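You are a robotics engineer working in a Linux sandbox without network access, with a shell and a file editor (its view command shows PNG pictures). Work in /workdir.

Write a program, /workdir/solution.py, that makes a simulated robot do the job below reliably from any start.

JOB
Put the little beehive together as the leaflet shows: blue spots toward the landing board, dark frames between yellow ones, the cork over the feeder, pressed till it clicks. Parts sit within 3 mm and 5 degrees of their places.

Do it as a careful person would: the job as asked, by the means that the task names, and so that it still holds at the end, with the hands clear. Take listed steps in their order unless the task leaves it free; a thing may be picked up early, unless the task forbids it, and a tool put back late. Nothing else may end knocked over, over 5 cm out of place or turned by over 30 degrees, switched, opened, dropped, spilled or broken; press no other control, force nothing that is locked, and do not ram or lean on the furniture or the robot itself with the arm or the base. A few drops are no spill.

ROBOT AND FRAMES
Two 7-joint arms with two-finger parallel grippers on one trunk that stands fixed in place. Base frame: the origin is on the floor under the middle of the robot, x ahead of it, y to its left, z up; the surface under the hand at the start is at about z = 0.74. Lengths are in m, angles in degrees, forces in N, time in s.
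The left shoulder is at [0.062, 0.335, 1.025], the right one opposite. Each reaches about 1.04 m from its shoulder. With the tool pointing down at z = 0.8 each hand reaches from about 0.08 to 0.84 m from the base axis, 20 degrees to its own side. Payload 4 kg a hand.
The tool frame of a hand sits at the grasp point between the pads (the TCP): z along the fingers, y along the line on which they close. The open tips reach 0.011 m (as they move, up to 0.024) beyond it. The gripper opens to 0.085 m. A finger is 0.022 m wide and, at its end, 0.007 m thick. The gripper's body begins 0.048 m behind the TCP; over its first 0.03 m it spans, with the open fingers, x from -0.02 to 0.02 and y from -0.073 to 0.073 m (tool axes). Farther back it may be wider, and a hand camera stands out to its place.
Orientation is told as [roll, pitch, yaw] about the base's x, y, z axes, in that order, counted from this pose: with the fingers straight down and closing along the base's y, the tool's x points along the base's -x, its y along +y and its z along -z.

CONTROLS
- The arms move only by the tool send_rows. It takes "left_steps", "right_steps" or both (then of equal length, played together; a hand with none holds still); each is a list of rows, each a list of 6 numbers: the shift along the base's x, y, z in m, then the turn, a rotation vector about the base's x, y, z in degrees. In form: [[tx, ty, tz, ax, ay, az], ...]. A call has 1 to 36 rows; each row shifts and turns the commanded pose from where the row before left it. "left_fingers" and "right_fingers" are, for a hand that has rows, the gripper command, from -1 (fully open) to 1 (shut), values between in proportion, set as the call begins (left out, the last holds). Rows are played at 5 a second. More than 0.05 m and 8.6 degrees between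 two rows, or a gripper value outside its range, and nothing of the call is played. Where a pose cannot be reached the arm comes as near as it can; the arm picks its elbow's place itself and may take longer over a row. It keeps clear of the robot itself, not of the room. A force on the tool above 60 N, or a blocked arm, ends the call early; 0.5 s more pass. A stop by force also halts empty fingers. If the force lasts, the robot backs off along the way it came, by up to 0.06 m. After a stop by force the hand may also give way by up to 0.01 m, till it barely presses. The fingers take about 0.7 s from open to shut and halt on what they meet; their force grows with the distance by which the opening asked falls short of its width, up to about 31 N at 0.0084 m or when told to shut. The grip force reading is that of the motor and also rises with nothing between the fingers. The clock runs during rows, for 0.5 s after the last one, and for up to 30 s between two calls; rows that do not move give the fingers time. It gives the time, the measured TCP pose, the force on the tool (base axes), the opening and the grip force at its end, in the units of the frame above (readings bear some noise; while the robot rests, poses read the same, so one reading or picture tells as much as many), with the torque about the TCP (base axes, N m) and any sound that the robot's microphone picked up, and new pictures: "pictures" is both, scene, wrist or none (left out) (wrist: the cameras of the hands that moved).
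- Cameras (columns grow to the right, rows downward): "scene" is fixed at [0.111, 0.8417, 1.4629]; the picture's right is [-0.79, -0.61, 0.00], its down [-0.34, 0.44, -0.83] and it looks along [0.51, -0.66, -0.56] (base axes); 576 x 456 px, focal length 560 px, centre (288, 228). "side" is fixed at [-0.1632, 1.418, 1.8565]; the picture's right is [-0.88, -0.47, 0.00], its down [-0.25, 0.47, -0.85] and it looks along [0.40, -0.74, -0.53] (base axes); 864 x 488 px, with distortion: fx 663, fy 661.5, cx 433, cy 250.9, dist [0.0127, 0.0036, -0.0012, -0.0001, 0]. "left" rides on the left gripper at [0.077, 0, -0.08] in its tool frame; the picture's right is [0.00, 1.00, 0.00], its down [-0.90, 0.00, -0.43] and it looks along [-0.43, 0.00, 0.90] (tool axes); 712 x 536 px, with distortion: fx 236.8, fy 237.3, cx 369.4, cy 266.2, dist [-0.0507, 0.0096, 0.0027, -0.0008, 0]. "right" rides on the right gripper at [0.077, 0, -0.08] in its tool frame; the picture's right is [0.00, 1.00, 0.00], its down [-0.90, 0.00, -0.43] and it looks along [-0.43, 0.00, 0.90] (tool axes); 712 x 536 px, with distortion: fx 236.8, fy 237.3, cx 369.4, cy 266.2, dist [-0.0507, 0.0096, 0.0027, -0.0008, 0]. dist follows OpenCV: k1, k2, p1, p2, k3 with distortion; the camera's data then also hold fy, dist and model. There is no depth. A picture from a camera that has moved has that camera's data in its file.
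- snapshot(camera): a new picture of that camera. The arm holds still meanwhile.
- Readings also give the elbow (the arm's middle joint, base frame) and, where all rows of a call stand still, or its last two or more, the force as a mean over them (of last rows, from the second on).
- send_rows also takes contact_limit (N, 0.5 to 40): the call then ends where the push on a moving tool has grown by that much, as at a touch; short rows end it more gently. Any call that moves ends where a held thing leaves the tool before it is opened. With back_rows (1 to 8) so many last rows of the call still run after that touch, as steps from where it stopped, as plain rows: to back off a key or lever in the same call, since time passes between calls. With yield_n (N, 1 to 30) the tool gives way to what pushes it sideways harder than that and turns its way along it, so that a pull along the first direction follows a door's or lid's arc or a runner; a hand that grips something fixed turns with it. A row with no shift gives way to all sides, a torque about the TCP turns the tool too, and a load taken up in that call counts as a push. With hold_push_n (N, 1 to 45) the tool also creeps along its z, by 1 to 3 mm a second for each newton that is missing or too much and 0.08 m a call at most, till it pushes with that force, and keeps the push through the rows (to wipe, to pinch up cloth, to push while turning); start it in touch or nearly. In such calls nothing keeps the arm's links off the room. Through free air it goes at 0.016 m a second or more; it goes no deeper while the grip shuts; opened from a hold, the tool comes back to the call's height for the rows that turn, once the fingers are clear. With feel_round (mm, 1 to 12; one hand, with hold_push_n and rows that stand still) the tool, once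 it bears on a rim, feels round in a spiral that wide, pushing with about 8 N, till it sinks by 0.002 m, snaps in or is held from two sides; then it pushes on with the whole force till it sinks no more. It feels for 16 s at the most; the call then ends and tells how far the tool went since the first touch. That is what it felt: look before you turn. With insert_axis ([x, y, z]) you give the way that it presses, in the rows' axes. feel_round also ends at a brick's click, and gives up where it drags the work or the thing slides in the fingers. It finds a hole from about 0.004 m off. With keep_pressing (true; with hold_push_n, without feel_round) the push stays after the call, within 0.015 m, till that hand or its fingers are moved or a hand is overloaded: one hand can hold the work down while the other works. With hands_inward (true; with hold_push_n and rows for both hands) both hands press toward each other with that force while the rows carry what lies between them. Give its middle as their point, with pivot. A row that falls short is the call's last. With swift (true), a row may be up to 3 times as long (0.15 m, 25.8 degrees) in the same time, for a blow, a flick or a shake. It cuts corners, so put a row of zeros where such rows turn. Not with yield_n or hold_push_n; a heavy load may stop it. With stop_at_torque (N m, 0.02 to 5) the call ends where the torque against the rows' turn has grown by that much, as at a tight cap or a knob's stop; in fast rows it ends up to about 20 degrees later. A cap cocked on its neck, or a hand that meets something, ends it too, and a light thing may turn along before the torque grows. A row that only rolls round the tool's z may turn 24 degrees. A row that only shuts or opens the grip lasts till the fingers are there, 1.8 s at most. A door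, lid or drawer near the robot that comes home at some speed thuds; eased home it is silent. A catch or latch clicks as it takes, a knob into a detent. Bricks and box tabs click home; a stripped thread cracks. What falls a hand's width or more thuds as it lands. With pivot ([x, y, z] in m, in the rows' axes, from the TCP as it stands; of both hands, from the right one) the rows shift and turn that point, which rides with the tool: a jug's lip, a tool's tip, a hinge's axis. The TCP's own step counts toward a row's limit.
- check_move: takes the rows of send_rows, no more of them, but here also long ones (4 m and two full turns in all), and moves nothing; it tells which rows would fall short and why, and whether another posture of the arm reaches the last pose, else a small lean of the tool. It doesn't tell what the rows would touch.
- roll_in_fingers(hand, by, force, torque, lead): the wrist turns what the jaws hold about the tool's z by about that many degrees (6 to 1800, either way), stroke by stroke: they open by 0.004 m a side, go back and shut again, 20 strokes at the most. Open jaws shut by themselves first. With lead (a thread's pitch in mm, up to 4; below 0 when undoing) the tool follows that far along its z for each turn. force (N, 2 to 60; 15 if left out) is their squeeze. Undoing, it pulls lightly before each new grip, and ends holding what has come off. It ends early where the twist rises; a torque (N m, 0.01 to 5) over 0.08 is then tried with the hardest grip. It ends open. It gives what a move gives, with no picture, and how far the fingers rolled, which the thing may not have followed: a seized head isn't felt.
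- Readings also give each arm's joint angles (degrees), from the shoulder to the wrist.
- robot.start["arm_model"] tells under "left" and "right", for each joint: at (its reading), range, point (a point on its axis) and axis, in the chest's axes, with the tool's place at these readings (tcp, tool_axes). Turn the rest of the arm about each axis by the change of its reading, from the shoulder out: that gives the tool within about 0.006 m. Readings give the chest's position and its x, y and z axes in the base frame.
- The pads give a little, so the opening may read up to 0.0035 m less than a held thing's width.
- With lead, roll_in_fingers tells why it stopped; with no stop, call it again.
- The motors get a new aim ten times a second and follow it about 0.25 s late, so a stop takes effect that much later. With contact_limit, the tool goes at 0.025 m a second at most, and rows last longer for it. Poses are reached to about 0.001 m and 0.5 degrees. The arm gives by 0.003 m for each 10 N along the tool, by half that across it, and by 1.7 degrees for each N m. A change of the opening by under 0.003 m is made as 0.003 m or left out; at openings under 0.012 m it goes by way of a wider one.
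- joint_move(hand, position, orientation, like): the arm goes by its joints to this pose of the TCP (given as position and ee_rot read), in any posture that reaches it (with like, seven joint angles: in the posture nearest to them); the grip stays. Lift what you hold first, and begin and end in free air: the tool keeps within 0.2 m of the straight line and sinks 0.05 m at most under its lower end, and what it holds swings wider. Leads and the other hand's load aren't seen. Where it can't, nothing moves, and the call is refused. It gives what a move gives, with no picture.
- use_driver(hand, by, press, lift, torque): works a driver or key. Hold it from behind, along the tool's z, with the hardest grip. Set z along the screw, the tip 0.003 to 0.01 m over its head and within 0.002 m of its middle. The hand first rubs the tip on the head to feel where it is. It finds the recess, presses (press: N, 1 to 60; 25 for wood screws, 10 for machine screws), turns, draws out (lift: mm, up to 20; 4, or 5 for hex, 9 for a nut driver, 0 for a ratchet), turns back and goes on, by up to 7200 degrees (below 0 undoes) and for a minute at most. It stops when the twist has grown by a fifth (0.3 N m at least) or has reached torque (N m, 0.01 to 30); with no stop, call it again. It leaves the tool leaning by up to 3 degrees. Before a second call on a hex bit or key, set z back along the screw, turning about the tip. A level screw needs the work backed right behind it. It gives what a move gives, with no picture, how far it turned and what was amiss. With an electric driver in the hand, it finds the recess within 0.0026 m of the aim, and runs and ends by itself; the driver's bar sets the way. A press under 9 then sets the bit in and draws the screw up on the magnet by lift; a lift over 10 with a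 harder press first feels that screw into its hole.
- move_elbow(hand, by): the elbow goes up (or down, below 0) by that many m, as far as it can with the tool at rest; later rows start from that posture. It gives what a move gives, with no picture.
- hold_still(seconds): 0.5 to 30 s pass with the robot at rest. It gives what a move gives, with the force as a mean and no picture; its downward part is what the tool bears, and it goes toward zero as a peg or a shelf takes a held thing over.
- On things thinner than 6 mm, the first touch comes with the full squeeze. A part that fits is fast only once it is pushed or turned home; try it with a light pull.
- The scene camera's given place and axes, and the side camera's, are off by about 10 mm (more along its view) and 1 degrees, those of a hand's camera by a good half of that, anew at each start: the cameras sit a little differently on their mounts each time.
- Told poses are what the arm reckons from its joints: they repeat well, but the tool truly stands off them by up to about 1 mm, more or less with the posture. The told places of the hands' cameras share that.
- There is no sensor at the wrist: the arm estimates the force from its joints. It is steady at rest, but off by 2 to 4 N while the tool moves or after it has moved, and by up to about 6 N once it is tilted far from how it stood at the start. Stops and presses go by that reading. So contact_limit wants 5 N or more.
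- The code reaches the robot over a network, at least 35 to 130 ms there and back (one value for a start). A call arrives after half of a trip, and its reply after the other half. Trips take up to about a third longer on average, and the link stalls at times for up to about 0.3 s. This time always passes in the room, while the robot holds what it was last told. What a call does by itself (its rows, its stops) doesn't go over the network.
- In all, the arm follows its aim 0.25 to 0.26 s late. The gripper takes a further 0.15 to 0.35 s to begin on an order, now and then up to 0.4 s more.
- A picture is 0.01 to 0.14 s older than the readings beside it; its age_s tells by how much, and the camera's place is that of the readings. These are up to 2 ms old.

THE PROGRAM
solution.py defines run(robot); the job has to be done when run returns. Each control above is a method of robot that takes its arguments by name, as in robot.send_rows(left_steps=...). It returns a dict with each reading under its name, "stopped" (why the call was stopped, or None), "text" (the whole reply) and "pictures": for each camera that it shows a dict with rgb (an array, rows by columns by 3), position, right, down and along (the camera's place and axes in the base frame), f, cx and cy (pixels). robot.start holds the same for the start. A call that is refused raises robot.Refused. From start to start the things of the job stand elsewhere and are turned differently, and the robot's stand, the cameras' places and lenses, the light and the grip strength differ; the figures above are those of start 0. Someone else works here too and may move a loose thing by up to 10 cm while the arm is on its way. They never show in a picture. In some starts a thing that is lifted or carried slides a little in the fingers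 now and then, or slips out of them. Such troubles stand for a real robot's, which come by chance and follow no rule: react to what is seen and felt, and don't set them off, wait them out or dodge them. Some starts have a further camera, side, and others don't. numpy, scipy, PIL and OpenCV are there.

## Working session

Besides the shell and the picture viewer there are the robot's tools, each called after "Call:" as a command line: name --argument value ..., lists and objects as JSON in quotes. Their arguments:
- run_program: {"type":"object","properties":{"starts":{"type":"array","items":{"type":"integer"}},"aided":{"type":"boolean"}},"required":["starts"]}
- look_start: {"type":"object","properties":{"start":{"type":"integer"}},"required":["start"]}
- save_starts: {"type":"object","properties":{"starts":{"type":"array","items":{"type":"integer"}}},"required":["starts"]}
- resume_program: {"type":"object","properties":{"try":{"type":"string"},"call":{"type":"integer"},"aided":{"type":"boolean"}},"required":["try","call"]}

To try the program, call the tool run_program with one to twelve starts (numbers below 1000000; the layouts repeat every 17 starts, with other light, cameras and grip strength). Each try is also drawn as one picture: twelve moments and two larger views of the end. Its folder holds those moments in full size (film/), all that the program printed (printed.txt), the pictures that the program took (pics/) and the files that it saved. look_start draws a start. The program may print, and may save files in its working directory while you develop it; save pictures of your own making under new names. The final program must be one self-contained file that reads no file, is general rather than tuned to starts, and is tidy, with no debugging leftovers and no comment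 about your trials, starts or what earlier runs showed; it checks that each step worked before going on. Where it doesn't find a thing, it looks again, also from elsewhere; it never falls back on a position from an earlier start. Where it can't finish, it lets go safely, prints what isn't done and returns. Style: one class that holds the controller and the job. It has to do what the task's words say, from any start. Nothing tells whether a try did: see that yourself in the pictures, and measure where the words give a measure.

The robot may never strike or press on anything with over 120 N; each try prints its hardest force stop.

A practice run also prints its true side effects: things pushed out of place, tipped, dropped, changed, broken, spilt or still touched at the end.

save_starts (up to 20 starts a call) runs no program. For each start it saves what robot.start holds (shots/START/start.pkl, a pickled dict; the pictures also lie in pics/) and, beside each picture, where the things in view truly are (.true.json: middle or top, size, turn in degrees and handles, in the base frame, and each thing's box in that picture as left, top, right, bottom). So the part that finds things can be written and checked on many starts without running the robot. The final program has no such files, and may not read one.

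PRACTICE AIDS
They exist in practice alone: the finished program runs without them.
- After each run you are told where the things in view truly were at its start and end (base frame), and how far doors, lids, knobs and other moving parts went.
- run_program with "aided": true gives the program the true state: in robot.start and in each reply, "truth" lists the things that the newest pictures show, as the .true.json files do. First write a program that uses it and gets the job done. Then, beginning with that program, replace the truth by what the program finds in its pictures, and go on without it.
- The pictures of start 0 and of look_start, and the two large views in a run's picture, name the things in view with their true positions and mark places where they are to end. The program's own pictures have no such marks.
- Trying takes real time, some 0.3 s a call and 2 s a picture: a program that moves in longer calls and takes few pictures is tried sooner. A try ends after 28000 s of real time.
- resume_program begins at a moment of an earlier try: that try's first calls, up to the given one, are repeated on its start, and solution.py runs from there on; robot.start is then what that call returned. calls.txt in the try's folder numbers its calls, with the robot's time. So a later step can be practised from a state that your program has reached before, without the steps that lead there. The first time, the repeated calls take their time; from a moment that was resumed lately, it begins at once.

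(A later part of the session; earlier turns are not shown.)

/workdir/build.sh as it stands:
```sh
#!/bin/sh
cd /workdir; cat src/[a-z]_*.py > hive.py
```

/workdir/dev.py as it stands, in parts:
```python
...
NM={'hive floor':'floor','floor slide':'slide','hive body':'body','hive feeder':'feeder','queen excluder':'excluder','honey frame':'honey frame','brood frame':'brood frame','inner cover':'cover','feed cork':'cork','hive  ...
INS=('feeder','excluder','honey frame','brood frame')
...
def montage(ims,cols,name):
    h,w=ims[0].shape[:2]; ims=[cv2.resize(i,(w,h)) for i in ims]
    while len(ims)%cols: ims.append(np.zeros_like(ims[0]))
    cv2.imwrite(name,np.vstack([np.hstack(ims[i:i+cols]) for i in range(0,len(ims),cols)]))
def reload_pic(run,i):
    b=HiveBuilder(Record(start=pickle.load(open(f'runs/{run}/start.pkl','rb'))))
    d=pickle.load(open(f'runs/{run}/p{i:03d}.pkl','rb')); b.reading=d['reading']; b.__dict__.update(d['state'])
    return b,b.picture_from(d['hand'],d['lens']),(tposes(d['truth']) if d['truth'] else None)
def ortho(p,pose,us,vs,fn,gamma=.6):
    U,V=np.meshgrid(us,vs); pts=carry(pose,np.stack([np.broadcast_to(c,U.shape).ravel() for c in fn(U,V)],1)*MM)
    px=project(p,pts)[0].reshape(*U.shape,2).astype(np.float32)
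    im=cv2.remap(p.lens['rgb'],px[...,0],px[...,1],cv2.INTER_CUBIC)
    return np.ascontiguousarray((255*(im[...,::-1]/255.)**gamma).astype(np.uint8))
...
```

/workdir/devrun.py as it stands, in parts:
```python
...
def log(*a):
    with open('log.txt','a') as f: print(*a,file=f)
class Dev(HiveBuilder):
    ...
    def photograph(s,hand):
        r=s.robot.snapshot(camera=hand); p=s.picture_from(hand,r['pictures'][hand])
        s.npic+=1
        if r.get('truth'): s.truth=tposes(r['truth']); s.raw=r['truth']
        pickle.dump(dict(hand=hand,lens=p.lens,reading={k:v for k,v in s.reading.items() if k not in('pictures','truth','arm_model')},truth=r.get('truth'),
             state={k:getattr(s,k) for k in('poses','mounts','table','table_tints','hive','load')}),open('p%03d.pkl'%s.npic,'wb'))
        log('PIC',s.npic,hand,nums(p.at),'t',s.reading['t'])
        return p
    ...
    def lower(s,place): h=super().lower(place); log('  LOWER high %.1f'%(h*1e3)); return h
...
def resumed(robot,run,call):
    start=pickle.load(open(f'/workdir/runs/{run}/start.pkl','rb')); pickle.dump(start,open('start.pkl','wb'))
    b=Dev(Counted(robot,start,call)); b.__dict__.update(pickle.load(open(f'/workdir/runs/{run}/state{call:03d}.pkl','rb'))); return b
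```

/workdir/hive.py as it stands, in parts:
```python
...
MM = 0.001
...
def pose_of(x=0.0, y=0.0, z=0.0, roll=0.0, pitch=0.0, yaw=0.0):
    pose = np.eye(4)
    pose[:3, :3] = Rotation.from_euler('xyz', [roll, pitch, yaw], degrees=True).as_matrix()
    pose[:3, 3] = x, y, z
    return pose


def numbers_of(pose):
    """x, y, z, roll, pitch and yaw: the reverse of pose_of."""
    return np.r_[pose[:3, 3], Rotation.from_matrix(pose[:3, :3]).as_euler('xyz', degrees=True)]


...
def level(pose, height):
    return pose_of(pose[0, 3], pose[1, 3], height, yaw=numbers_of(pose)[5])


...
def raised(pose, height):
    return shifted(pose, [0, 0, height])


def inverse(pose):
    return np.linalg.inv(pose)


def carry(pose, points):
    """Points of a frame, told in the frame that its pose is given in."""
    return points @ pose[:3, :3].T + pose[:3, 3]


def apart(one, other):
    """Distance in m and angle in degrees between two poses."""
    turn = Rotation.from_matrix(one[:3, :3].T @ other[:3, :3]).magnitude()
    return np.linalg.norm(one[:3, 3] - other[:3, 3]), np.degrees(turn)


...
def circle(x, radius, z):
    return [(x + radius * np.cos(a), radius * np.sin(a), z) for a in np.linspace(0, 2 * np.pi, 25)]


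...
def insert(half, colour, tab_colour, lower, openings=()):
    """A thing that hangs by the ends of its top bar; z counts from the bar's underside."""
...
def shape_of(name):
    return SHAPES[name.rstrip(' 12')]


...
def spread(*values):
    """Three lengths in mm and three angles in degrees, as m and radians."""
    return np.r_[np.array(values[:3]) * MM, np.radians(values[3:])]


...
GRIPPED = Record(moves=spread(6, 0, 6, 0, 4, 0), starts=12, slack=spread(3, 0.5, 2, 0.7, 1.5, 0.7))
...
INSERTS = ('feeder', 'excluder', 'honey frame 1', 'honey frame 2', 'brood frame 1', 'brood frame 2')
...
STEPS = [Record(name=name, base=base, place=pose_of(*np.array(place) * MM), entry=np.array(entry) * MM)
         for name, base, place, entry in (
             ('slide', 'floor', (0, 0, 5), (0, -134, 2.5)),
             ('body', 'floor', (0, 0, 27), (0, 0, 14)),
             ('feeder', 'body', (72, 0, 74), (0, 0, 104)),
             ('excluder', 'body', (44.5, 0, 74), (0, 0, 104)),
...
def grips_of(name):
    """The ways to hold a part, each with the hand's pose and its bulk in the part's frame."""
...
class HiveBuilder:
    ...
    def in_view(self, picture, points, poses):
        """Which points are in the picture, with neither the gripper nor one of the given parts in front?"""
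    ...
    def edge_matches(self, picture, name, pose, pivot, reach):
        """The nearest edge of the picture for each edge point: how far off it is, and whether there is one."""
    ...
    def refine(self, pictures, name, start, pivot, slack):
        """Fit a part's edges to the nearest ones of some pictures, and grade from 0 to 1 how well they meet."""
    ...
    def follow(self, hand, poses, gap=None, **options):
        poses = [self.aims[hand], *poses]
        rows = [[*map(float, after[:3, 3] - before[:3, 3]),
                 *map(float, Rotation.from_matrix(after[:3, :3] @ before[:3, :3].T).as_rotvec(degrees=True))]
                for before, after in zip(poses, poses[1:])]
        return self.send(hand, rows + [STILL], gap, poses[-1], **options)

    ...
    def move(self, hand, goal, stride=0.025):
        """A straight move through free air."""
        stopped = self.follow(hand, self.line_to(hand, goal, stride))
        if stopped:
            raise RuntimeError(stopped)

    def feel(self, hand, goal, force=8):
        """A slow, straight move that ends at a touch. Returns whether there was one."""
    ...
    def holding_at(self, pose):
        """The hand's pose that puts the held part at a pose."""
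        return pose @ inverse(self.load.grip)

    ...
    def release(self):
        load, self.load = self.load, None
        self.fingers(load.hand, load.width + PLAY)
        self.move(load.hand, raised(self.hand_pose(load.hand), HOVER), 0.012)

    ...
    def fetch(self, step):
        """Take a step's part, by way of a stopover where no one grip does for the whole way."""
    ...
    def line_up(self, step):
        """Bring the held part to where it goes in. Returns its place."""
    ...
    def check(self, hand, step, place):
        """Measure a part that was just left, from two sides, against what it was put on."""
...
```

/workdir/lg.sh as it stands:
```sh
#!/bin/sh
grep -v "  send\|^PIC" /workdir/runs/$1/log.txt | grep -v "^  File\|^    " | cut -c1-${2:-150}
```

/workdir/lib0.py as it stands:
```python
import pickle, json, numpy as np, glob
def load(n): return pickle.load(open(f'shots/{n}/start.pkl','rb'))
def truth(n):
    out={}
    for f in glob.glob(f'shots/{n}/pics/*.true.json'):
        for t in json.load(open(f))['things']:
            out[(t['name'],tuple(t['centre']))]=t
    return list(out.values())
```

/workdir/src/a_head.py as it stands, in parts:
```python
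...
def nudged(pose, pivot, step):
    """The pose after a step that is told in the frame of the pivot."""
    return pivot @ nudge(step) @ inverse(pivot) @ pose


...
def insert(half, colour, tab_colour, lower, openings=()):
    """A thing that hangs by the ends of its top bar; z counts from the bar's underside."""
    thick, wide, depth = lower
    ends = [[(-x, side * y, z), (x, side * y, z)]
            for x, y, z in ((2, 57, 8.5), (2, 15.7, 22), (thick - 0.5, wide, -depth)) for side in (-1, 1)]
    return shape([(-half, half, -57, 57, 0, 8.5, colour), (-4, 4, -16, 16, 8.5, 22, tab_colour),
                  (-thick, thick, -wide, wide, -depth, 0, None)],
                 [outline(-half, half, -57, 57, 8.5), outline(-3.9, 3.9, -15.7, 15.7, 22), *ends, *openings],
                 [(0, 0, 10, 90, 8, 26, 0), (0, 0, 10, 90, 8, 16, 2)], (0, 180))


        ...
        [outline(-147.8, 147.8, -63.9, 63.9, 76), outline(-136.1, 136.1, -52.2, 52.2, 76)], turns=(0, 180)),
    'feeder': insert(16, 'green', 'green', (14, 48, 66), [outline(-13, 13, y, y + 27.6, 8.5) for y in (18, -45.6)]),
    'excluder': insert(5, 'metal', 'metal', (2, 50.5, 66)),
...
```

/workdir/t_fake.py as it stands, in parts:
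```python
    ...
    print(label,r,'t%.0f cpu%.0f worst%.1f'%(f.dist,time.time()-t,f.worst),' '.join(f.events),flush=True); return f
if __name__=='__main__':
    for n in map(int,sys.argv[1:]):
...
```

View /workdir/pics/v.png

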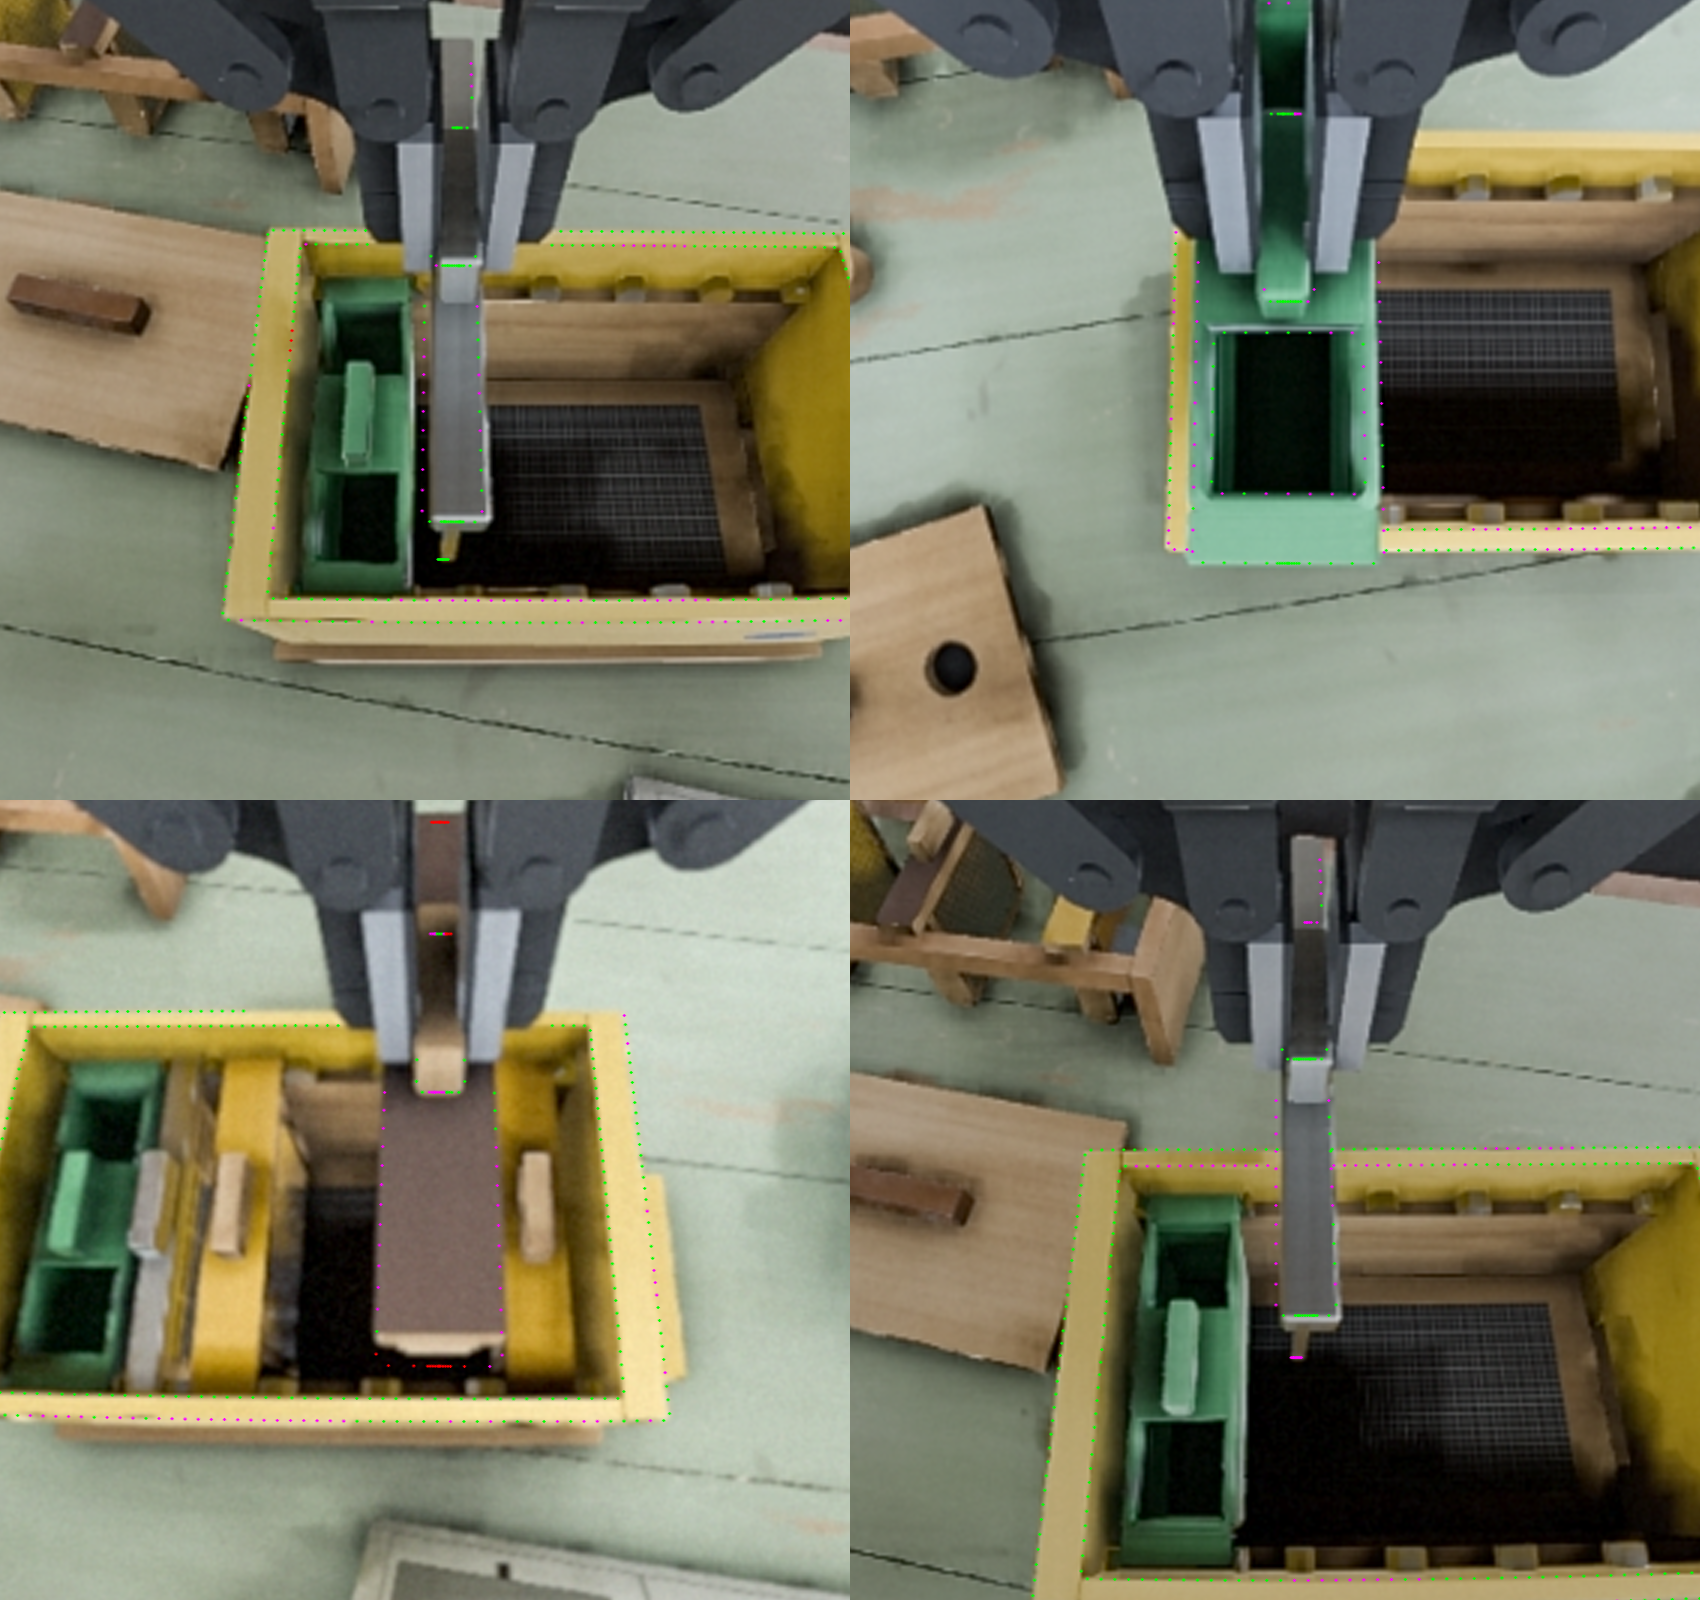

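```bash
cd /workdir && grep "=== INSTALL" runs/020_start28/log.txt; cat > solution.py <<'EOF'
import sys; sys.path.insert(0,'/workdir')
from devrun import *
def run(robot):
    call=int([l for l in open('/workdir/runs/020_start28/log.txt') if 'INSTALL feeder' in l][0].split('call')[1][:-2])
    b=resumed(robot,'020_start28',call)
    old=b.measure
    def measure(picture,name,guess,doubt,pivot=None):
        if doubt is GRIPPED and name in INSERTS: return Record(pose=guess,grade=1,seen=1)
        return old(picture,name,guess,doubt,pivot)
    Dev.measure=lambda s,*a: measure(*a)
    def probe(place,hand,dx,dy,top,bot):
        at=lambda z: b.holding_at(place@pose_of(dx*MM,dy*MM,z*MM))
        b.move(hand,at(top),.005)
        st=b.follow(hand,[at(z) for z in np.arange(top,bot-.1,-1)],contact_limit=5)
        r=numbers_of(inverse(place)@b.poses[b.load.name]); 
        log('PROBE',b.load.name,dx,dy,'HIT' if st else 'free',(r[:3]*1e3).round(1),r[3:].round(1),b.reading[hand+'_force'],b.reading[hand+'_torque'])
        b.move(hand,at(top),.005); return bool(st)
    try:
        for st in STEPS[2:5]:
            b.fetch(st); hand=b.load.hand; place=b.line_up(st); lim={}
            for tag,top,bot in (('rail',72,61),('wall',34,24)):
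                for sg in (1,-1):
                    for d in (1,2,3,4,6):
                        if probe(place,hand,0,sg*d,top,bot): break
                        if tag=='wall' and d>=3: break
                b.move(hand,b.holding_at(raised(place,top*MM)),.005); b.photograph(hand); log([(t['centre'],t['tilt']) for t in b.raw if NMi(t,st.name,b)])
                b.feel(hand,b.holding_at(raised(place,(35 if tag=='rail' else 12)*MM)))
            for sg in (1,-1):
                for d in (1.5,3,4.5):
                    if probe(place,hand,sg*d,0,11,0): break
            b.move(hand,b.holding_at(raised(place,.012)),.005)
            b.lower(place); b.release(); b.check(hand,st,place)
    except Exception: log(traceback.format_exc())
def NMi(t,n,b): return np.linalg.norm(np.array(t['centre'])[:2]-b.poses[n][:2,3])<.01 and t['name']!='hive body'
EOF
```

```text
=== INSTALL slide  (call 45)
=== INSTALL body  (call 66)
=== INSTALL feeder  (call 88)
=== INSTALL excluder  (call 107)
=== INSTALL honey frame 1  (call 125)
=== INSTALL honey frame 2  (call 145)
=== INSTALL brood frame 1  (call 166)
=== INSTALL brood frame 2  (call 186)
=== INSTALL cover  (call 205)
=== INSTALL cork  (call 223)
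=== INSTALL roof  (call 245)
```

Call:
resume_program --try "runs/020_start28" --call 88 --aided true

```text
start 28: the program ran to its end; ended at 559 s after 194 calls; force stops 0; side effects: none; picture: runs/021_start28/film.png
truly, at the start (base frame, m): hive floor middle [0.639, -0.013, 0.756], turned -89.0 degrees; floor slide middle [0.445, 0.031, 0.752], turned 0.0 degrees; hive body middle [0.445, 0.254, 0.791], turned 113.0 degrees; honey frame middle [0.42, -0.167, 0.793], turned -90.0 degrees; brood frame middle [0.42, -0.252, 0.793], turned -90.0 degrees; brood frame middle [0.42, -0.377, 0.793], turned -90.0 degrees; honey frame middle [0.42, -0.335, 0.793], turned -90.0 degrees; queen excluder middle [0.42, -0.293, 0.794], turned -90.0 degrees; hive feeder middle [0.42, -0.209, 0.794], turned -90.0 degrees; inner cover middle [0.732, -0.246, 0.755], turned -180.0 degrees; hive roof middle [0.655, 0.327, 0.778], turned 82.0 degrees; feed cork middle [0.675, -0.409, 0.752], turned 117.0 degrees
truly, at the end (base frame, m): hive floor middle [0.642, -0.012, 0.756], turned -90.0 degrees; floor slide middle [0.618, -0.03, 0.757], turned -90.0 degrees; hive body middle [0.641, -0.03, 0.818], turned -90.0 degrees; honey frame middle [0.64, 0.043, 0.818], turned -90.0 degrees; brood frame middle [0.42, -0.252, 0.793], turned -90.0 degrees; brood frame middle [0.42, -0.377, 0.793], turned -90.0 degrees; honey frame middle [0.42, -0.335, 0.793], turned -90.0 degrees; queen excluder middle [0.642, -0.076, 0.819], turned -90.0 degrees; hive feeder middle [0.642, -0.103, 0.819], turned -90.0 degrees; inner cover middle [0.732, -0.246, 0.755], turned -180.0 degrees; hive roof middle [0.655, 0.327, 0.778], turned 82.0 degrees; feed cork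 middle [0.675, -0.409, 0.752], turned 117.0 degrees
```

```bash
cd /workdir && ./lg.sh 021_start28 150 | grep -v "^  look\|^  held"
```

```text
== take feeder right cost 2.0 [0.0 0.0 33.9 | 0.0 0.0 90.0]
PROBE feeder 0 1 free [-0.2  1.4 61. ] [ 0.1 -0.   0.1] [-0.1, 0.3, -1.0] [-0.07, -0.13, -0.1]
PROBE feeder 0 2 free [ 0.2  2.3 60.9] [ 0.1  0.  -0. ] [-0.9, 0.1, -0.9] [0.06, -0.12, -0.08]
PROBE feeder 0 3 free [-0.   2.8 61.1] [ 0.1  0.  -0. ] [-1.7, 0.3, -0.2] [-0.08, -0.23, -0.18]
PROBE feeder 0 4 HIT [ 0.1  4.5 66.8] [ 0.2  0.  -0. ] [-1.3, -0.9, 1.0] [0.11, -0.14, -0.09]
PROBE feeder 0 -1 free [-0.1 -1.5 60.6] [-0.3 -0.2 -0. ] [-2.7, 0.6, -0.7] [-0.08, -0.47, -0.09]
PROBE feeder 0 -2 HIT [-0.2 -2.5 66.5] [-0.3  0.2 -0. ] [-1.8, -0.7, 0.8] [0.05, -0.5, 0.0]
[([0.642, -0.103, 0.89], 0)]
PROBE feeder 0 1 free [ 0.5  1.3 23.9] [-0.1  0.2 -0. ] [-3.6, 0.3, 0.7] [-0.12, -0.47, -0.1]
PROBE feeder 0 2 free [ 0.3  1.6 24. ] [ 0.1 -0.2 -0. ] [0.9, -0.6, -0.7] [-0.04, -0.3, -0.19]
PROBE feeder 0 3 HIT [-0.5  2.1 28.7] [ 0.1  0.  -0.2] [1.4, 0.6, 0.6] [0.04, 0.06, -0.24]
PROBE feeder 0 -1 HIT [-0.2 -1.  29.2] [-0.4  0.1  0.3] [0.7, 2.0, 0.7] [-0.18, -0.03, -0.15]
[([0.642, -0.103, 0.852], 0)]
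PROBE feeder 1.5 0 HIT [ 1.8  0.3 10.7] [0.1 0.3 0.3] [-0.4, 1.2, 0.5] [-0.17, -0.22, -0.08]
PROBE feeder -1.5 0 HIT [-0.7 -0.4  3.6] [-0.  -0.4 -0.1] [-2.0, 1.7, -0.9] [-0.01, -0.38, -0.08]
  LOWER high 0.8
  CHECK feeder g 0.75 s 0.89 [-0.5 0.1 -0.2 | -0.2 -0.5 0.2] base g 0.96 s 0.84 err [-1.2 0.4 -1.0 | -0.2 -0.5 0.5]
== take excluder right cost 0.0 [0.0 0.0 33.9 | 0.0 0.0 90.0]
PROBE excluder 0 1 free [ 0.2  0.9 60.6] [-0.   0.  -0.1] [0.3, 0.5, 0.0] [-0.15, -0.08, -0.04]
PROBE excluder 0 2 HIT [-0.2  2.5 66. ] [-0.   0.  -0.1] [0.2, 0.5, 1.6] [-0.26, -0.06, -0.1]
PROBE excluder 0 -1 free [ 0.2 -1.7 61.1] [-0.   0.   0.4] [-2.7, -1.1, 1.0] [0.08, -0.53, -0.13]
PROBE excluder 0 -2 HIT [ 0.4 -2.3 66.1] [-0.1  0.  -0.1] [1.3, 0.0, 0.5] [-0.18, -0.07, -0.1]
[([0.642, -0.078, 0.891], 0)]
PROBE excluder 0 1 free [-0.4  0.7 23.8] [-0.1 -0.1 -0.1] [-1.9, 0.7, -0.1] [-0.14, -0.44, 0.03]
PROBE excluder 0 2 HIT [-0.1  1.5 28. ] [0.1 0.  0.4] [-0.6, 1.5, 1.3] [-0.1, -0.03, -0.14]
PROBE excluder 0 -1 HIT [-0.1 -0.4 27.9] [-0.1  0.  -0.1] [-3.4, 0.0, 2.0] [-0.11, -0.36, -0.06]
[([0.642, -0.078, 0.853], 0)]
PROBE excluder 1.5 0 free [0.7 0.2 0.2] [-0.   0.   0.3] [-0.1, -1.0, 0.0] [-0.08, 0.17, -0.13]
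PROBE excluder 3 0 HIT [ 1.8 -0.3  6. ] [ 0.1  0.  -0. ] [-0.6, -1.5, 1.5] [-0.01, -0.07, 0.04]
PROBE excluder -1.5 0 free [-0.5  0.6  0.7] [-0.  -0.1 -0. ] [-1.1, 0.0, 1.3] [0.01, -0.09, -0.08]
PROBE excluder -3 0 HIT [-1.9 -0.1  5. ] [-0.   0.   0.3] [-1.8, 2.7, -0.6] [-0.23, -0.21, -0.29]
  LOWER high 0.2
  CHECK excluder g 0.77 s 0.86 [-1.3 -0.4 -0.3 | -0.7 -0.1 -0.1] base g 0.93 s 0.81 err [-1.2 -0.6 -1.1 | -0.7 -0.1 0.5]
== take honey frame 1 left cost 2.4 [0.0 5.8 35.9 | 0.0 14.0 90.0]
PROBE honey frame 1 0 1 free [ 0.2  1.  61.2] [0.4 0.  0.1] [1.1, -0.5, -1.5] [0.02, 0.16, 0.01]
PROBE honey frame 1 0 2 free [-0.1  2.2 60.7] [-0.1 -0.2  0.1] [1.3, -0.9, -1.4] [0.08, -0.01, 0.21]
PROBE honey frame 1 0 3 free [ 0.5  2.7 61. ] [-0.3  0.2 -0.3] [0.6, -0.4, -1.7] [0.04, -0.05, 0.18]
PROBE honey frame 1 0 4 free [-0.   3.8 61.2] [ 0.1  0.1 -0. ] [0.7, -0.6, -2.4] [0.14, -0.1, 0.03]
PROBE honey frame 1 0 6 HIT [ 0.2  6.1 68.8] [ 0.2  0.1 -0. ] [0.9, -0.8, -0.4] [0.19, 0.0, 0.15]
PROBE honey frame 1 0 -1 free [-0.1 -0.8 61.2] [-0.2 -0.1 -0.1] [0.7, 0.0, -2.4] [0.18, -0.16, 0.23]
PROBE honey frame 1 0 -2 free [ 0.1 -2.  60.9] [-0.2 -0.1 -0.1] [0.5, -0.1, -2.4] [0.01, -0.07, 0.15]
PROBE honey frame 1 0 -3 free [-0.1 -3.  60.7] [ 0.2  0.1 -0. ] [0.6, 0.7, -1.1] [0.1, 0.0, 0.27]
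PROBE honey frame 1 0 -4 free [-0.2 -4.4 61.1] [-0.2 -0.1 -0.1] [1.3, 0.4, -2.4] [0.17, -0.03, 0.16]
PROBE honey frame 1 0 -6 free [ 0.4 -6.1 61. ] [ 0.3  0.1 -0. ] [0.7, 1.1, -2.2] [-0.01, -0.01, 0.13]
[([0.641, 0.041, 0.889], 0)]
PROBE honey frame 1 0 1 free [ 0.3  0.3 23.7] [-0.2 -0.1 -0.1] [1.2, 0.0, -1.7] [0.18, -0.07, 0.17]
PROBE honey frame 1 0 2 HIT [ 0.1  2.2 29.6] [ 0.4  0.1 -0. ] [0.8, 0.6, 0.5] [0.16, 0.01, 0.14]
PROBE honey frame 1 0 -1 HIT [-0.5 -1.4 29.1] [-0.  -0.1 -0.1] [0.7, -0.3, -2.6] [0.2, -0.08, -0.1]
[([0.64, 0.042, 0.851], 0)]
PROBE honey frame 1 1.5 0 free [1.1 0.4 0.9] [-0.1  0.1  0.2] [-0.2, -0.3, 0.8] [0.22, -0.07, 0.05]
PROBE honey frame 1 3 0 HIT [2.  0.4 5.8] [-0.2  0.2  0.2] [0.5, -1.1, 0.0] [-0.01, 0.03, 0.24]
PROBE honey frame 1 -1.5 0 HIT [ 0.2 -0.3  5.6] [ 0.2 -0.3 -0. ] [-0.2, 1.1, -0.9] [-0.09, 0.02, 0.12]
  LOWER high 1.1
  CHECK honey frame 1 g 0.82 s 0.81 [-0.5 0.5 0.1 | 0.5 -0.3 0.1] base g 0.98 s 0.83 err [0.1 -0.3 -0.7 | 0.5 -0.3 0.5]
```

```bash
cd /workdir && cat > t_slides.py <<'EOF'
from dev import *
from devrun import nums
import sys
for run in sorted(glob.glob('runs/*')):
    if not any(run.startswith('runs/'+a) for a in sys.argv[1:]): continue
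    out=[]
    for f in sorted(glob.glob(run+'/p[0-9]*.pkl')):
        d=pickle.load(open(f,'rb')); L=d['state'].get('load')
        if not L or not d['truth'] or L.hand!=d['hand']: continue
        at=pose_of(*d['reading'][L.hand+'_position'],*d['reading'][L.hand+'_ee_rot'])
        g=min(grips_of(L.name),key=lambda g:apart(inverse(g.at),L.grip)[0]*1e3+apart(inverse(g.at),L.grip)[1])
        P=at@inverse(g.at); bx=shape_of(L.name).boxes; c=carry(P,(bx[...,0].min(0)+bx[...,1].max(0))/2)
        ts=[t for t in d['truth'] if NM.get(t['name'])==L.name.rstrip(' 12')]
        if not ts: continue
        t=min(ts,key=lambda t:np.linalg.norm(t['centre']-c)); e=(t['centre']-c)*1e3@level(at,0)[:3,:3]
        if abs(e).max()>2.2 or t['tilt']>1: out.append('%s %s %s t%d'%(f[-7:-4],L.name[:5],e.round(0).astype(int),t['tilt']))
    print(run[5:],' | '.join(out))
EOF
python t_slides.py 013 014 015 016 017 018 020
```

```text
013_start22 
014_start22 024 feede [1 0 1] t4 | 029 exclu [ 0  0 -2] t3
015_start22 
016_start22 
017_start22 
018_start22 
020_start23 019 slide [ 0 -1  3] t0 | 020 slide [ 0 -1  3] t0 | 025 body [-2  1  2] t0 | 031 feede [2 1 2] t0 | 032 feede [2 1 3] t2 | 039 exclu [0 1 2] t5
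020_start24 
020_start25 
020_start26 062 brood [ 0  0 -1] t4
020_start27 026 feede [0 1 1] t2
020_start28 035 feede [ 1 -1  0] t2 | 045 honey [0 0 1] t3 | 055 brood [0 0 1] t2
```

```bash
cd /workdir && cat > t_held.py <<'EOF'
from dev import *
from devrun import nums
def held(runs,kinds):
    for run in sorted(glob.glob('runs/*')):
        if not any(run.startswith('runs/'+a) for a in runs): continue
        for f in sorted(glob.glob(run+'/p[0-9]*.pkl')):
            d=pickle.load(open(f,'rb')); L=d['state'].get('load')
            if not L or L.hand!=d['hand'] or L.name.rstrip(' 12') not in kinds: continue
            b,p,T=reload_pic(run[5:],int(f[-7:-4]))
            g=min(grips_of(L.name),key=lambda g:apart(inverse(g.at),L.grip)[0]*1e3+apart(inverse(g.at),L.grip)[1])
            yield run[5:]+':'+f[-7:-4],b,p,L.name,p.at@inverse(g.at),g
if __name__=='__main__':
    rows=[]
    for kind in INS:
        ims=[]
        for tag,b,p,n,P,g in held(['020'],[kind]):
            if len(ims)>=7 or int(tag[-1])%2: continue
            s=np.sign((inverse(P)@p.eye)[1,3])
            im=ortho(p,P,np.arange(-20,20,.2),np.arange(-62,72,.3),lambda U,V:(U,s*V,8.5),gamma=.7)
            o=np.array([np.array(q) for q in shape_of(n).edges]); Q=carry(P,o); seen=b.in_view(p,Q,{n:P}); e=carry(inverse(P),p.eye[:3,3])
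            q=e+(o-e)*((.0085-e[2])/(o[:,2]-e[2]))[:,None]
            for x,y,_ in q[seen]*1e3:
                if abs(x)<1.6: cv2.circle(im,(int((x+20)*5),int((s*y+62)/.3)),1,(0,0,255),-1)
            cv2.putText(im,tag[-6:]+' %d'%numbers_of(g.at)[4],(0,12),0,.45,(0,255,255)); ims.append(im)
        while len(ims)<7: ims.append(ims[0]*0)
        rows+=ims
    montage(rows,7,'pics/v.png')
EOF
python t_held.py
```

```text
(no output)
```

View /workdir/pics/v.png

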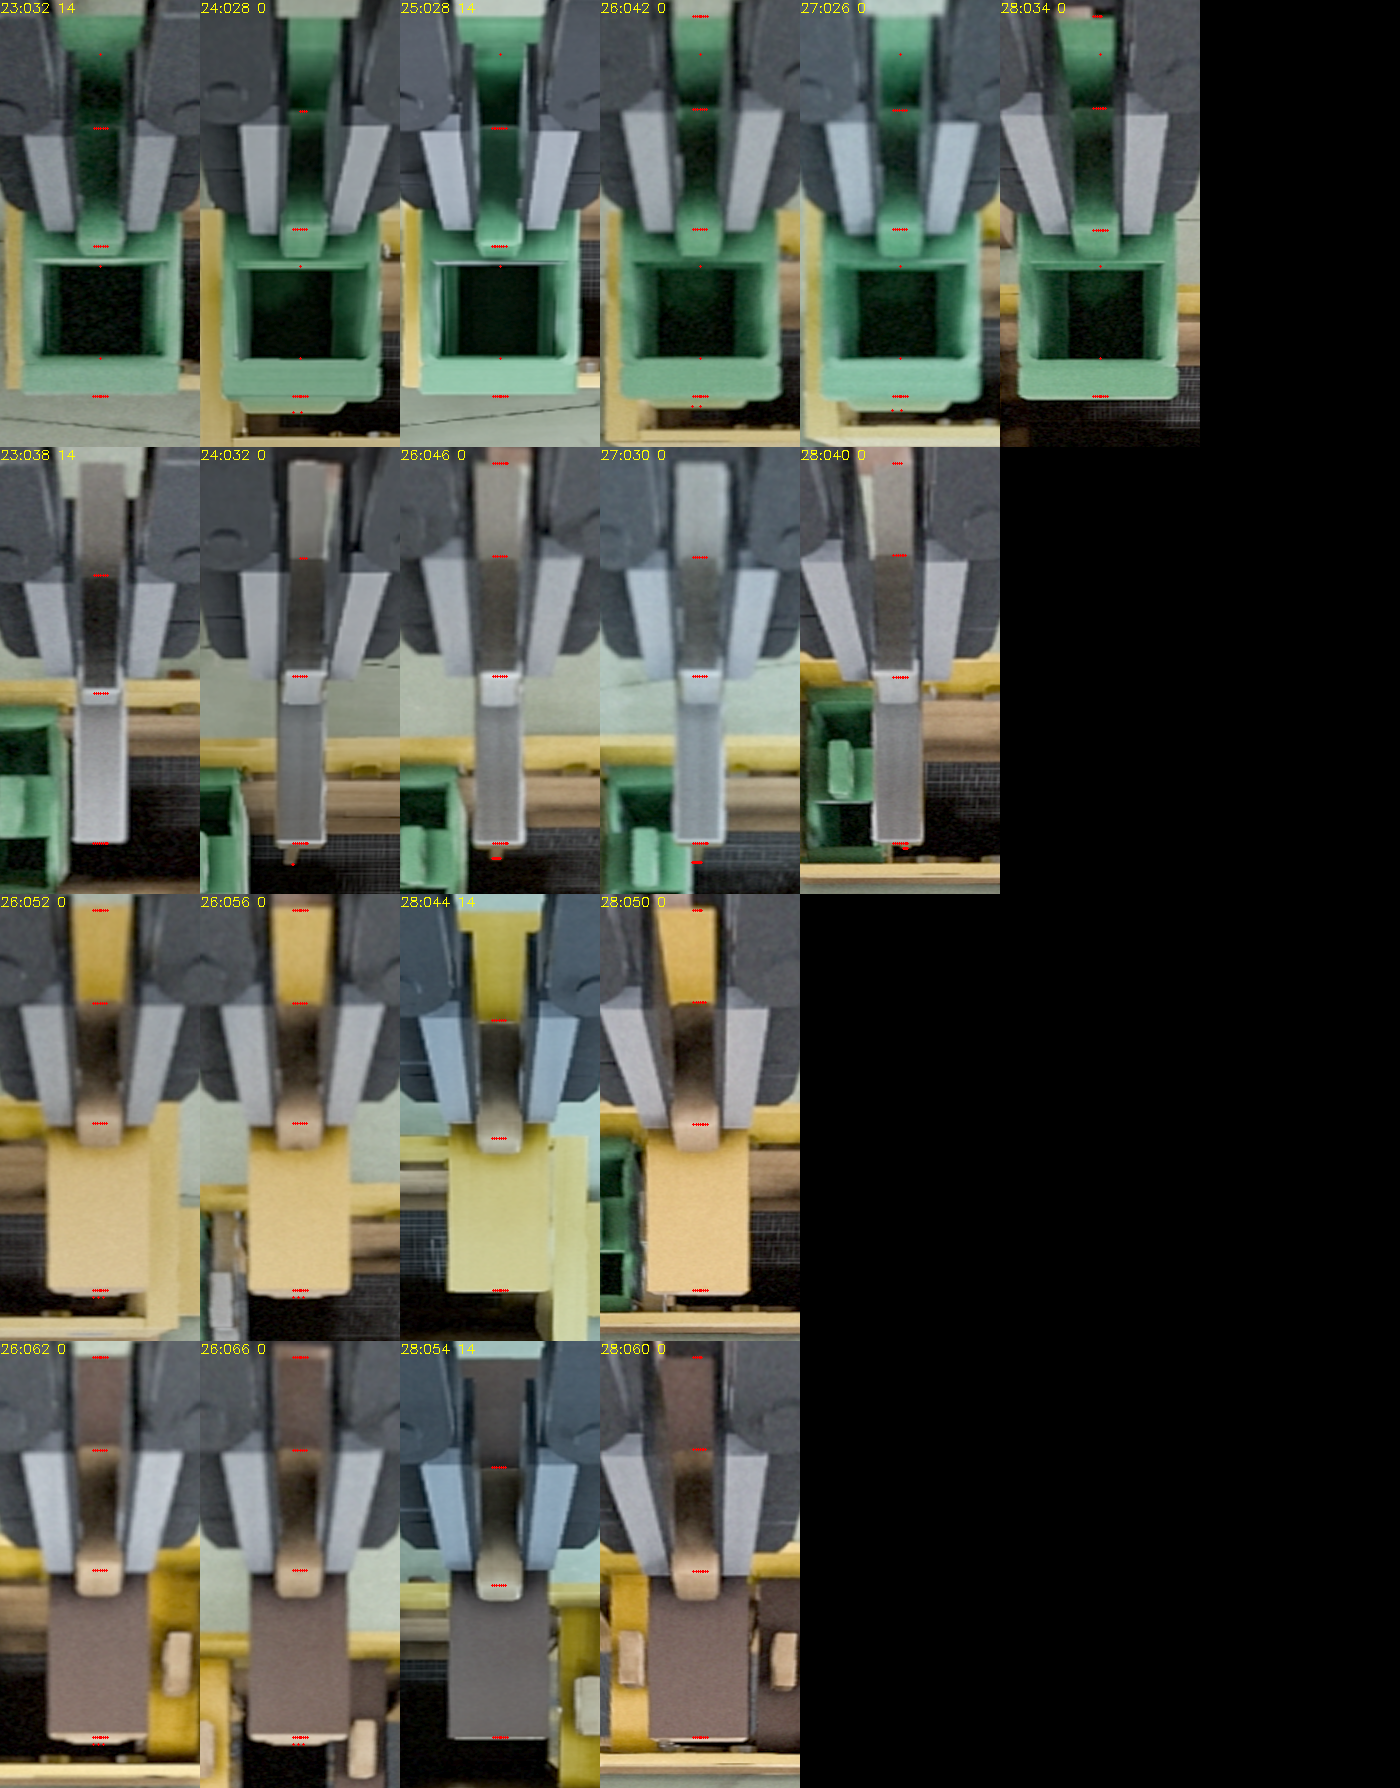

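```bash
cd /workdir && python - <<'EOF'
def sub(f,a,b,n=1):
    s=open(f).read(); assert s.count(a)>=1,(f,a); open(f,'w').write(s.replace(a,b,n))
h='src/a_head.py'
sub(h,"((2, 57, 8.5), (2, 15.7, 22), (thick - 0.5, wide, -depth))","((2, 57, 8), (2, 15.9, 22), (2.5, 16.3, 8.5))")
sub(h,"(14, 48, 66)","(14, 49.5, 66)")
EOF
./build.sh; cat > t7.py <<'EOF'
from t_held import *
import sys
rng=np.random.default_rng(0)
data=list(held(['020'],INS if len(sys.argv)<2 else sys.argv[1:]))
def rel(p,a,t): return (numbers_of(inverse(p.at)@a@inverse(t)@p.at)*[1e3,1e3,1e3,1,1,1])
def err(a,t): return (numbers_of(inverse(t)@a)*[1e3,1e3,1e3,1,1,1])[[1,2,3]]
by={}
for tag,b,p,n,t,g in data:
    f=b.measure(p,n,t,GRIPPED,p.at); es=[]
    for k in range(4):
        g=nudged(t,p.at,rng.uniform(-1,1,6)*spread(4,0,4,0,3,0))
        es.append(err(b.measure(p,n,g,GRIPPED,p.at).pose,t))
    by.setdefault(n.rstrip(' 12'),[]).append((f.grade,err(f.pose,t),es))
for k,v in by.items():
    G=np.array([x[0] for x in v]); E=np.array([x[1] for x in v]); P=np.concatenate([x[2] for x in v])
    print(k,len(v),'grade %.2f min %.2f'%(G.mean(),G.min()),'y,z,roll mean',E.mean(0).round(1),'max',abs(E).max(0).round(1),'| perturbed med',np.median(abs(P),0).round(1),'p90',np.percentile(abs(P),90,axis=0).round(1))
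EOF
time python t7.py
```

```text
feeder 12 grade 0.80 min 0.71 y,z,roll mean [0.5 0.4 1.3] max [1.3 1.6 2.8] | perturbed med [0.8 0.7 1.5] p90 [1.6 2.1 2.9]
excluder 10 grade 0.90 min 0.81 y,z,roll mean [0.5 2.  0.4] max [2.1 6.1 5.7] | perturbed med [0.7 2.6 1.1] p90 [2.  4.7 5.3]
honey frame 8 grade 0.91 min 0.83 y,z,roll mean [-1.1  2.9  0.4] max [2.1 6.4 2.2] | perturbed med [1.1 2.3 0.8] p90 [1.9 5.6 4. ]
brood frame 8 grade 0.88 min 0.73 y,z,roll mean [-0.3  1.3  0.5] max [2.8 3.4 4.5] | perturbed med [1.  1.9 0.6] p90 [2.8 4.2 4.5]
real	0m35.772s
user	0m53.689s
sys	0m0.905s
```

```bash
cd /workdir && cat > t8.py <<'EOF'
from t_held import *
import sys
data=list(held(['020'],INS))
for tag,b,p,n,t,g in data[::2]:
    f=b.refine([p],n,t,p.at,GRIPPED.slack); e=b.edge_matches(p,n,t,p.at,3); m=shape_of(n); s=np.sign((inverse(t)@p.eye)[1,3])
    E=m.edges[e.seen]*1e3; T=m.tangents[e.seen]; out=[]
    sg=np.sign(e.levers[:,:3]@(inverse(p.at)@t)[:3,1]*s)
    for lab,y,z in (('far',-57,8),('tft',-15.9,22),('tnt',15.9,22),('tnb',16.3,8.5),('near',57,8)):
        k=(abs(E[:,1]*s-y)<.1)&(abs(E[:,2]-z)<.1)&(abs(T[:,0])>.9)
        out.append('%s %5s'%(lab,'%.1f'%np.median((e.errors*sg)[k&e.found]) if (k&e.found).sum()>2 else '-' if k.any() else ''))
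    k=abs(T[:,1])>.9; ex=e.errors*np.sign(e.levers[:,:3]@(inverse(p.at)@t)[:3,0])*np.sign(E[:,0])
    print(tag[-6:],n[:5],'g %.2f'%f.grade,(numbers_of(inverse(t)@f.pose)*[1e3,1e3,1e3,1,1,1])[[1,2,3]].round(1)*[s,1,s],' '.join(out),'side %.1f n%d/%d'%(np.median(ex[k&e.found]),k.sum(),len(k)))
EOF
python t8.py
```

```text
23:031 feede g 0.84 [-0.9  0.9 -0.6] far       tft  -2.0 tnt  -1.8 tnb   0.4 near  -1.8 side -0.1 n46/116
23:038 exclu g 0.79 [-0.3 -1.2  0. ] far       tft   0.9 tnt   0.0 tnb  -2.3 near  -0.8 side 0.5 n28/78
24:027 feede g 0.81 [-1.2 -1.4 -0.8] far       tft  -0.2 tnt   0.2 tnb   0.1 near  -1.5 side -0.5 n46/111
24:032 exclu g 0.80 [-0.2 -0.3  0.1] far       tft   0.2 tnt  -0.1 tnb  -1.9 near  -0.4 side 0.0 n27/72
25:027 feede g 0.88 [-0.8  0.6 -1.2] far       tft  -1.7 tnt  -0.9 tnb  -0.5 near  -1.2 side -0.1 n46/116
26:041 feede g 0.67 [0.8 1.2 0. ] far  -0.6 tft  -1.0 tnt     - tnb  -0.2 near   1.5 side -0.5 n46/129
26:046 exclu g 0.80 [-0.1 -0.5 -0.3] far   0.3 tft   0.8 tnt   0.9 tnb  -1.1 near   0.3 side -0.1 n26/89
26:051 honey g 0.83 [-1.7 -0.6 -1.7] far  -3.3 tft  -1.1 tnt  -0.3 tnb   1.0 near  -2.5 side 0.2 n26/89
26:056 honey g 0.76 [-0.6  0.9  0.1] far  -1.6 tft   0.1 tnt  -2.1 tnb  -2.0 near  -1.6 side 0.1 n26/89
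26:061 brood g 0.82 [ 1.5  2.6 -1.5] far  -3.5 tft  -1.5 tnt   0.6 tnb   0.2 near   3.4 side 0.1 n26/89
26:066 brood g 0.90 [-1.2 -0.2  0.4] far  -0.6 tft  -0.5 tnt  -2.2 tnb  -2.9 near  -2.7 side 0.2 n26/89
27:025 feede g 0.62 [-0.7  0.3 -0.6] far       tft  -1.1 tnt  -3.6 tnb  -2.4 near  -1.3 side -0.4 n46/116
27:030 exclu g 0.75 [-0.6 -0.4 -0.3] far       tft  -0.1 tnt  -0.3 tnb  -2.5 near  -0.8 side -0.1 n26/76
28:034 feede g 0.78 [ 0.6  0.7 -0.1] far  -0.4 tft  -0.1 tnt   0.4 tnb  -0.3 near   1.6 side -1.0 n46/124
28:039 exclu g 0.85 [-0.6 -0.4 -0. ] far  -0.2 tft  -0.0 tnt  -0.6 tnb  -3.2 near  -1.4 side -0.8 n26/83
28:044 honey g 0.69 [ 0.7 -0.5  3.7] far       tft   1.6 tnt  -2.1 tnb  -1.4 near   0.6 side 0.6 n28/79
28:049 honey g 0.82 [0.3 1.5 0.3] far  -1.5 tft   0.1 tnt  -1.7 tnb  -1.2 near   0.3 side 0.2 n26/84
28:054 brood g 0.78 [ 0.3  0.6 -0.9] far       tft   0.4 tnt   1.1 tnb  -1.3 near   0.7 side 0.3 n28/79
28:059 brood g 0.82 [0.  0.9 0.6] far  -0.8 tft   0.8 tnt  -1.7 tnb  -1.7 near  -0.5 side 0.9 n26/84
```

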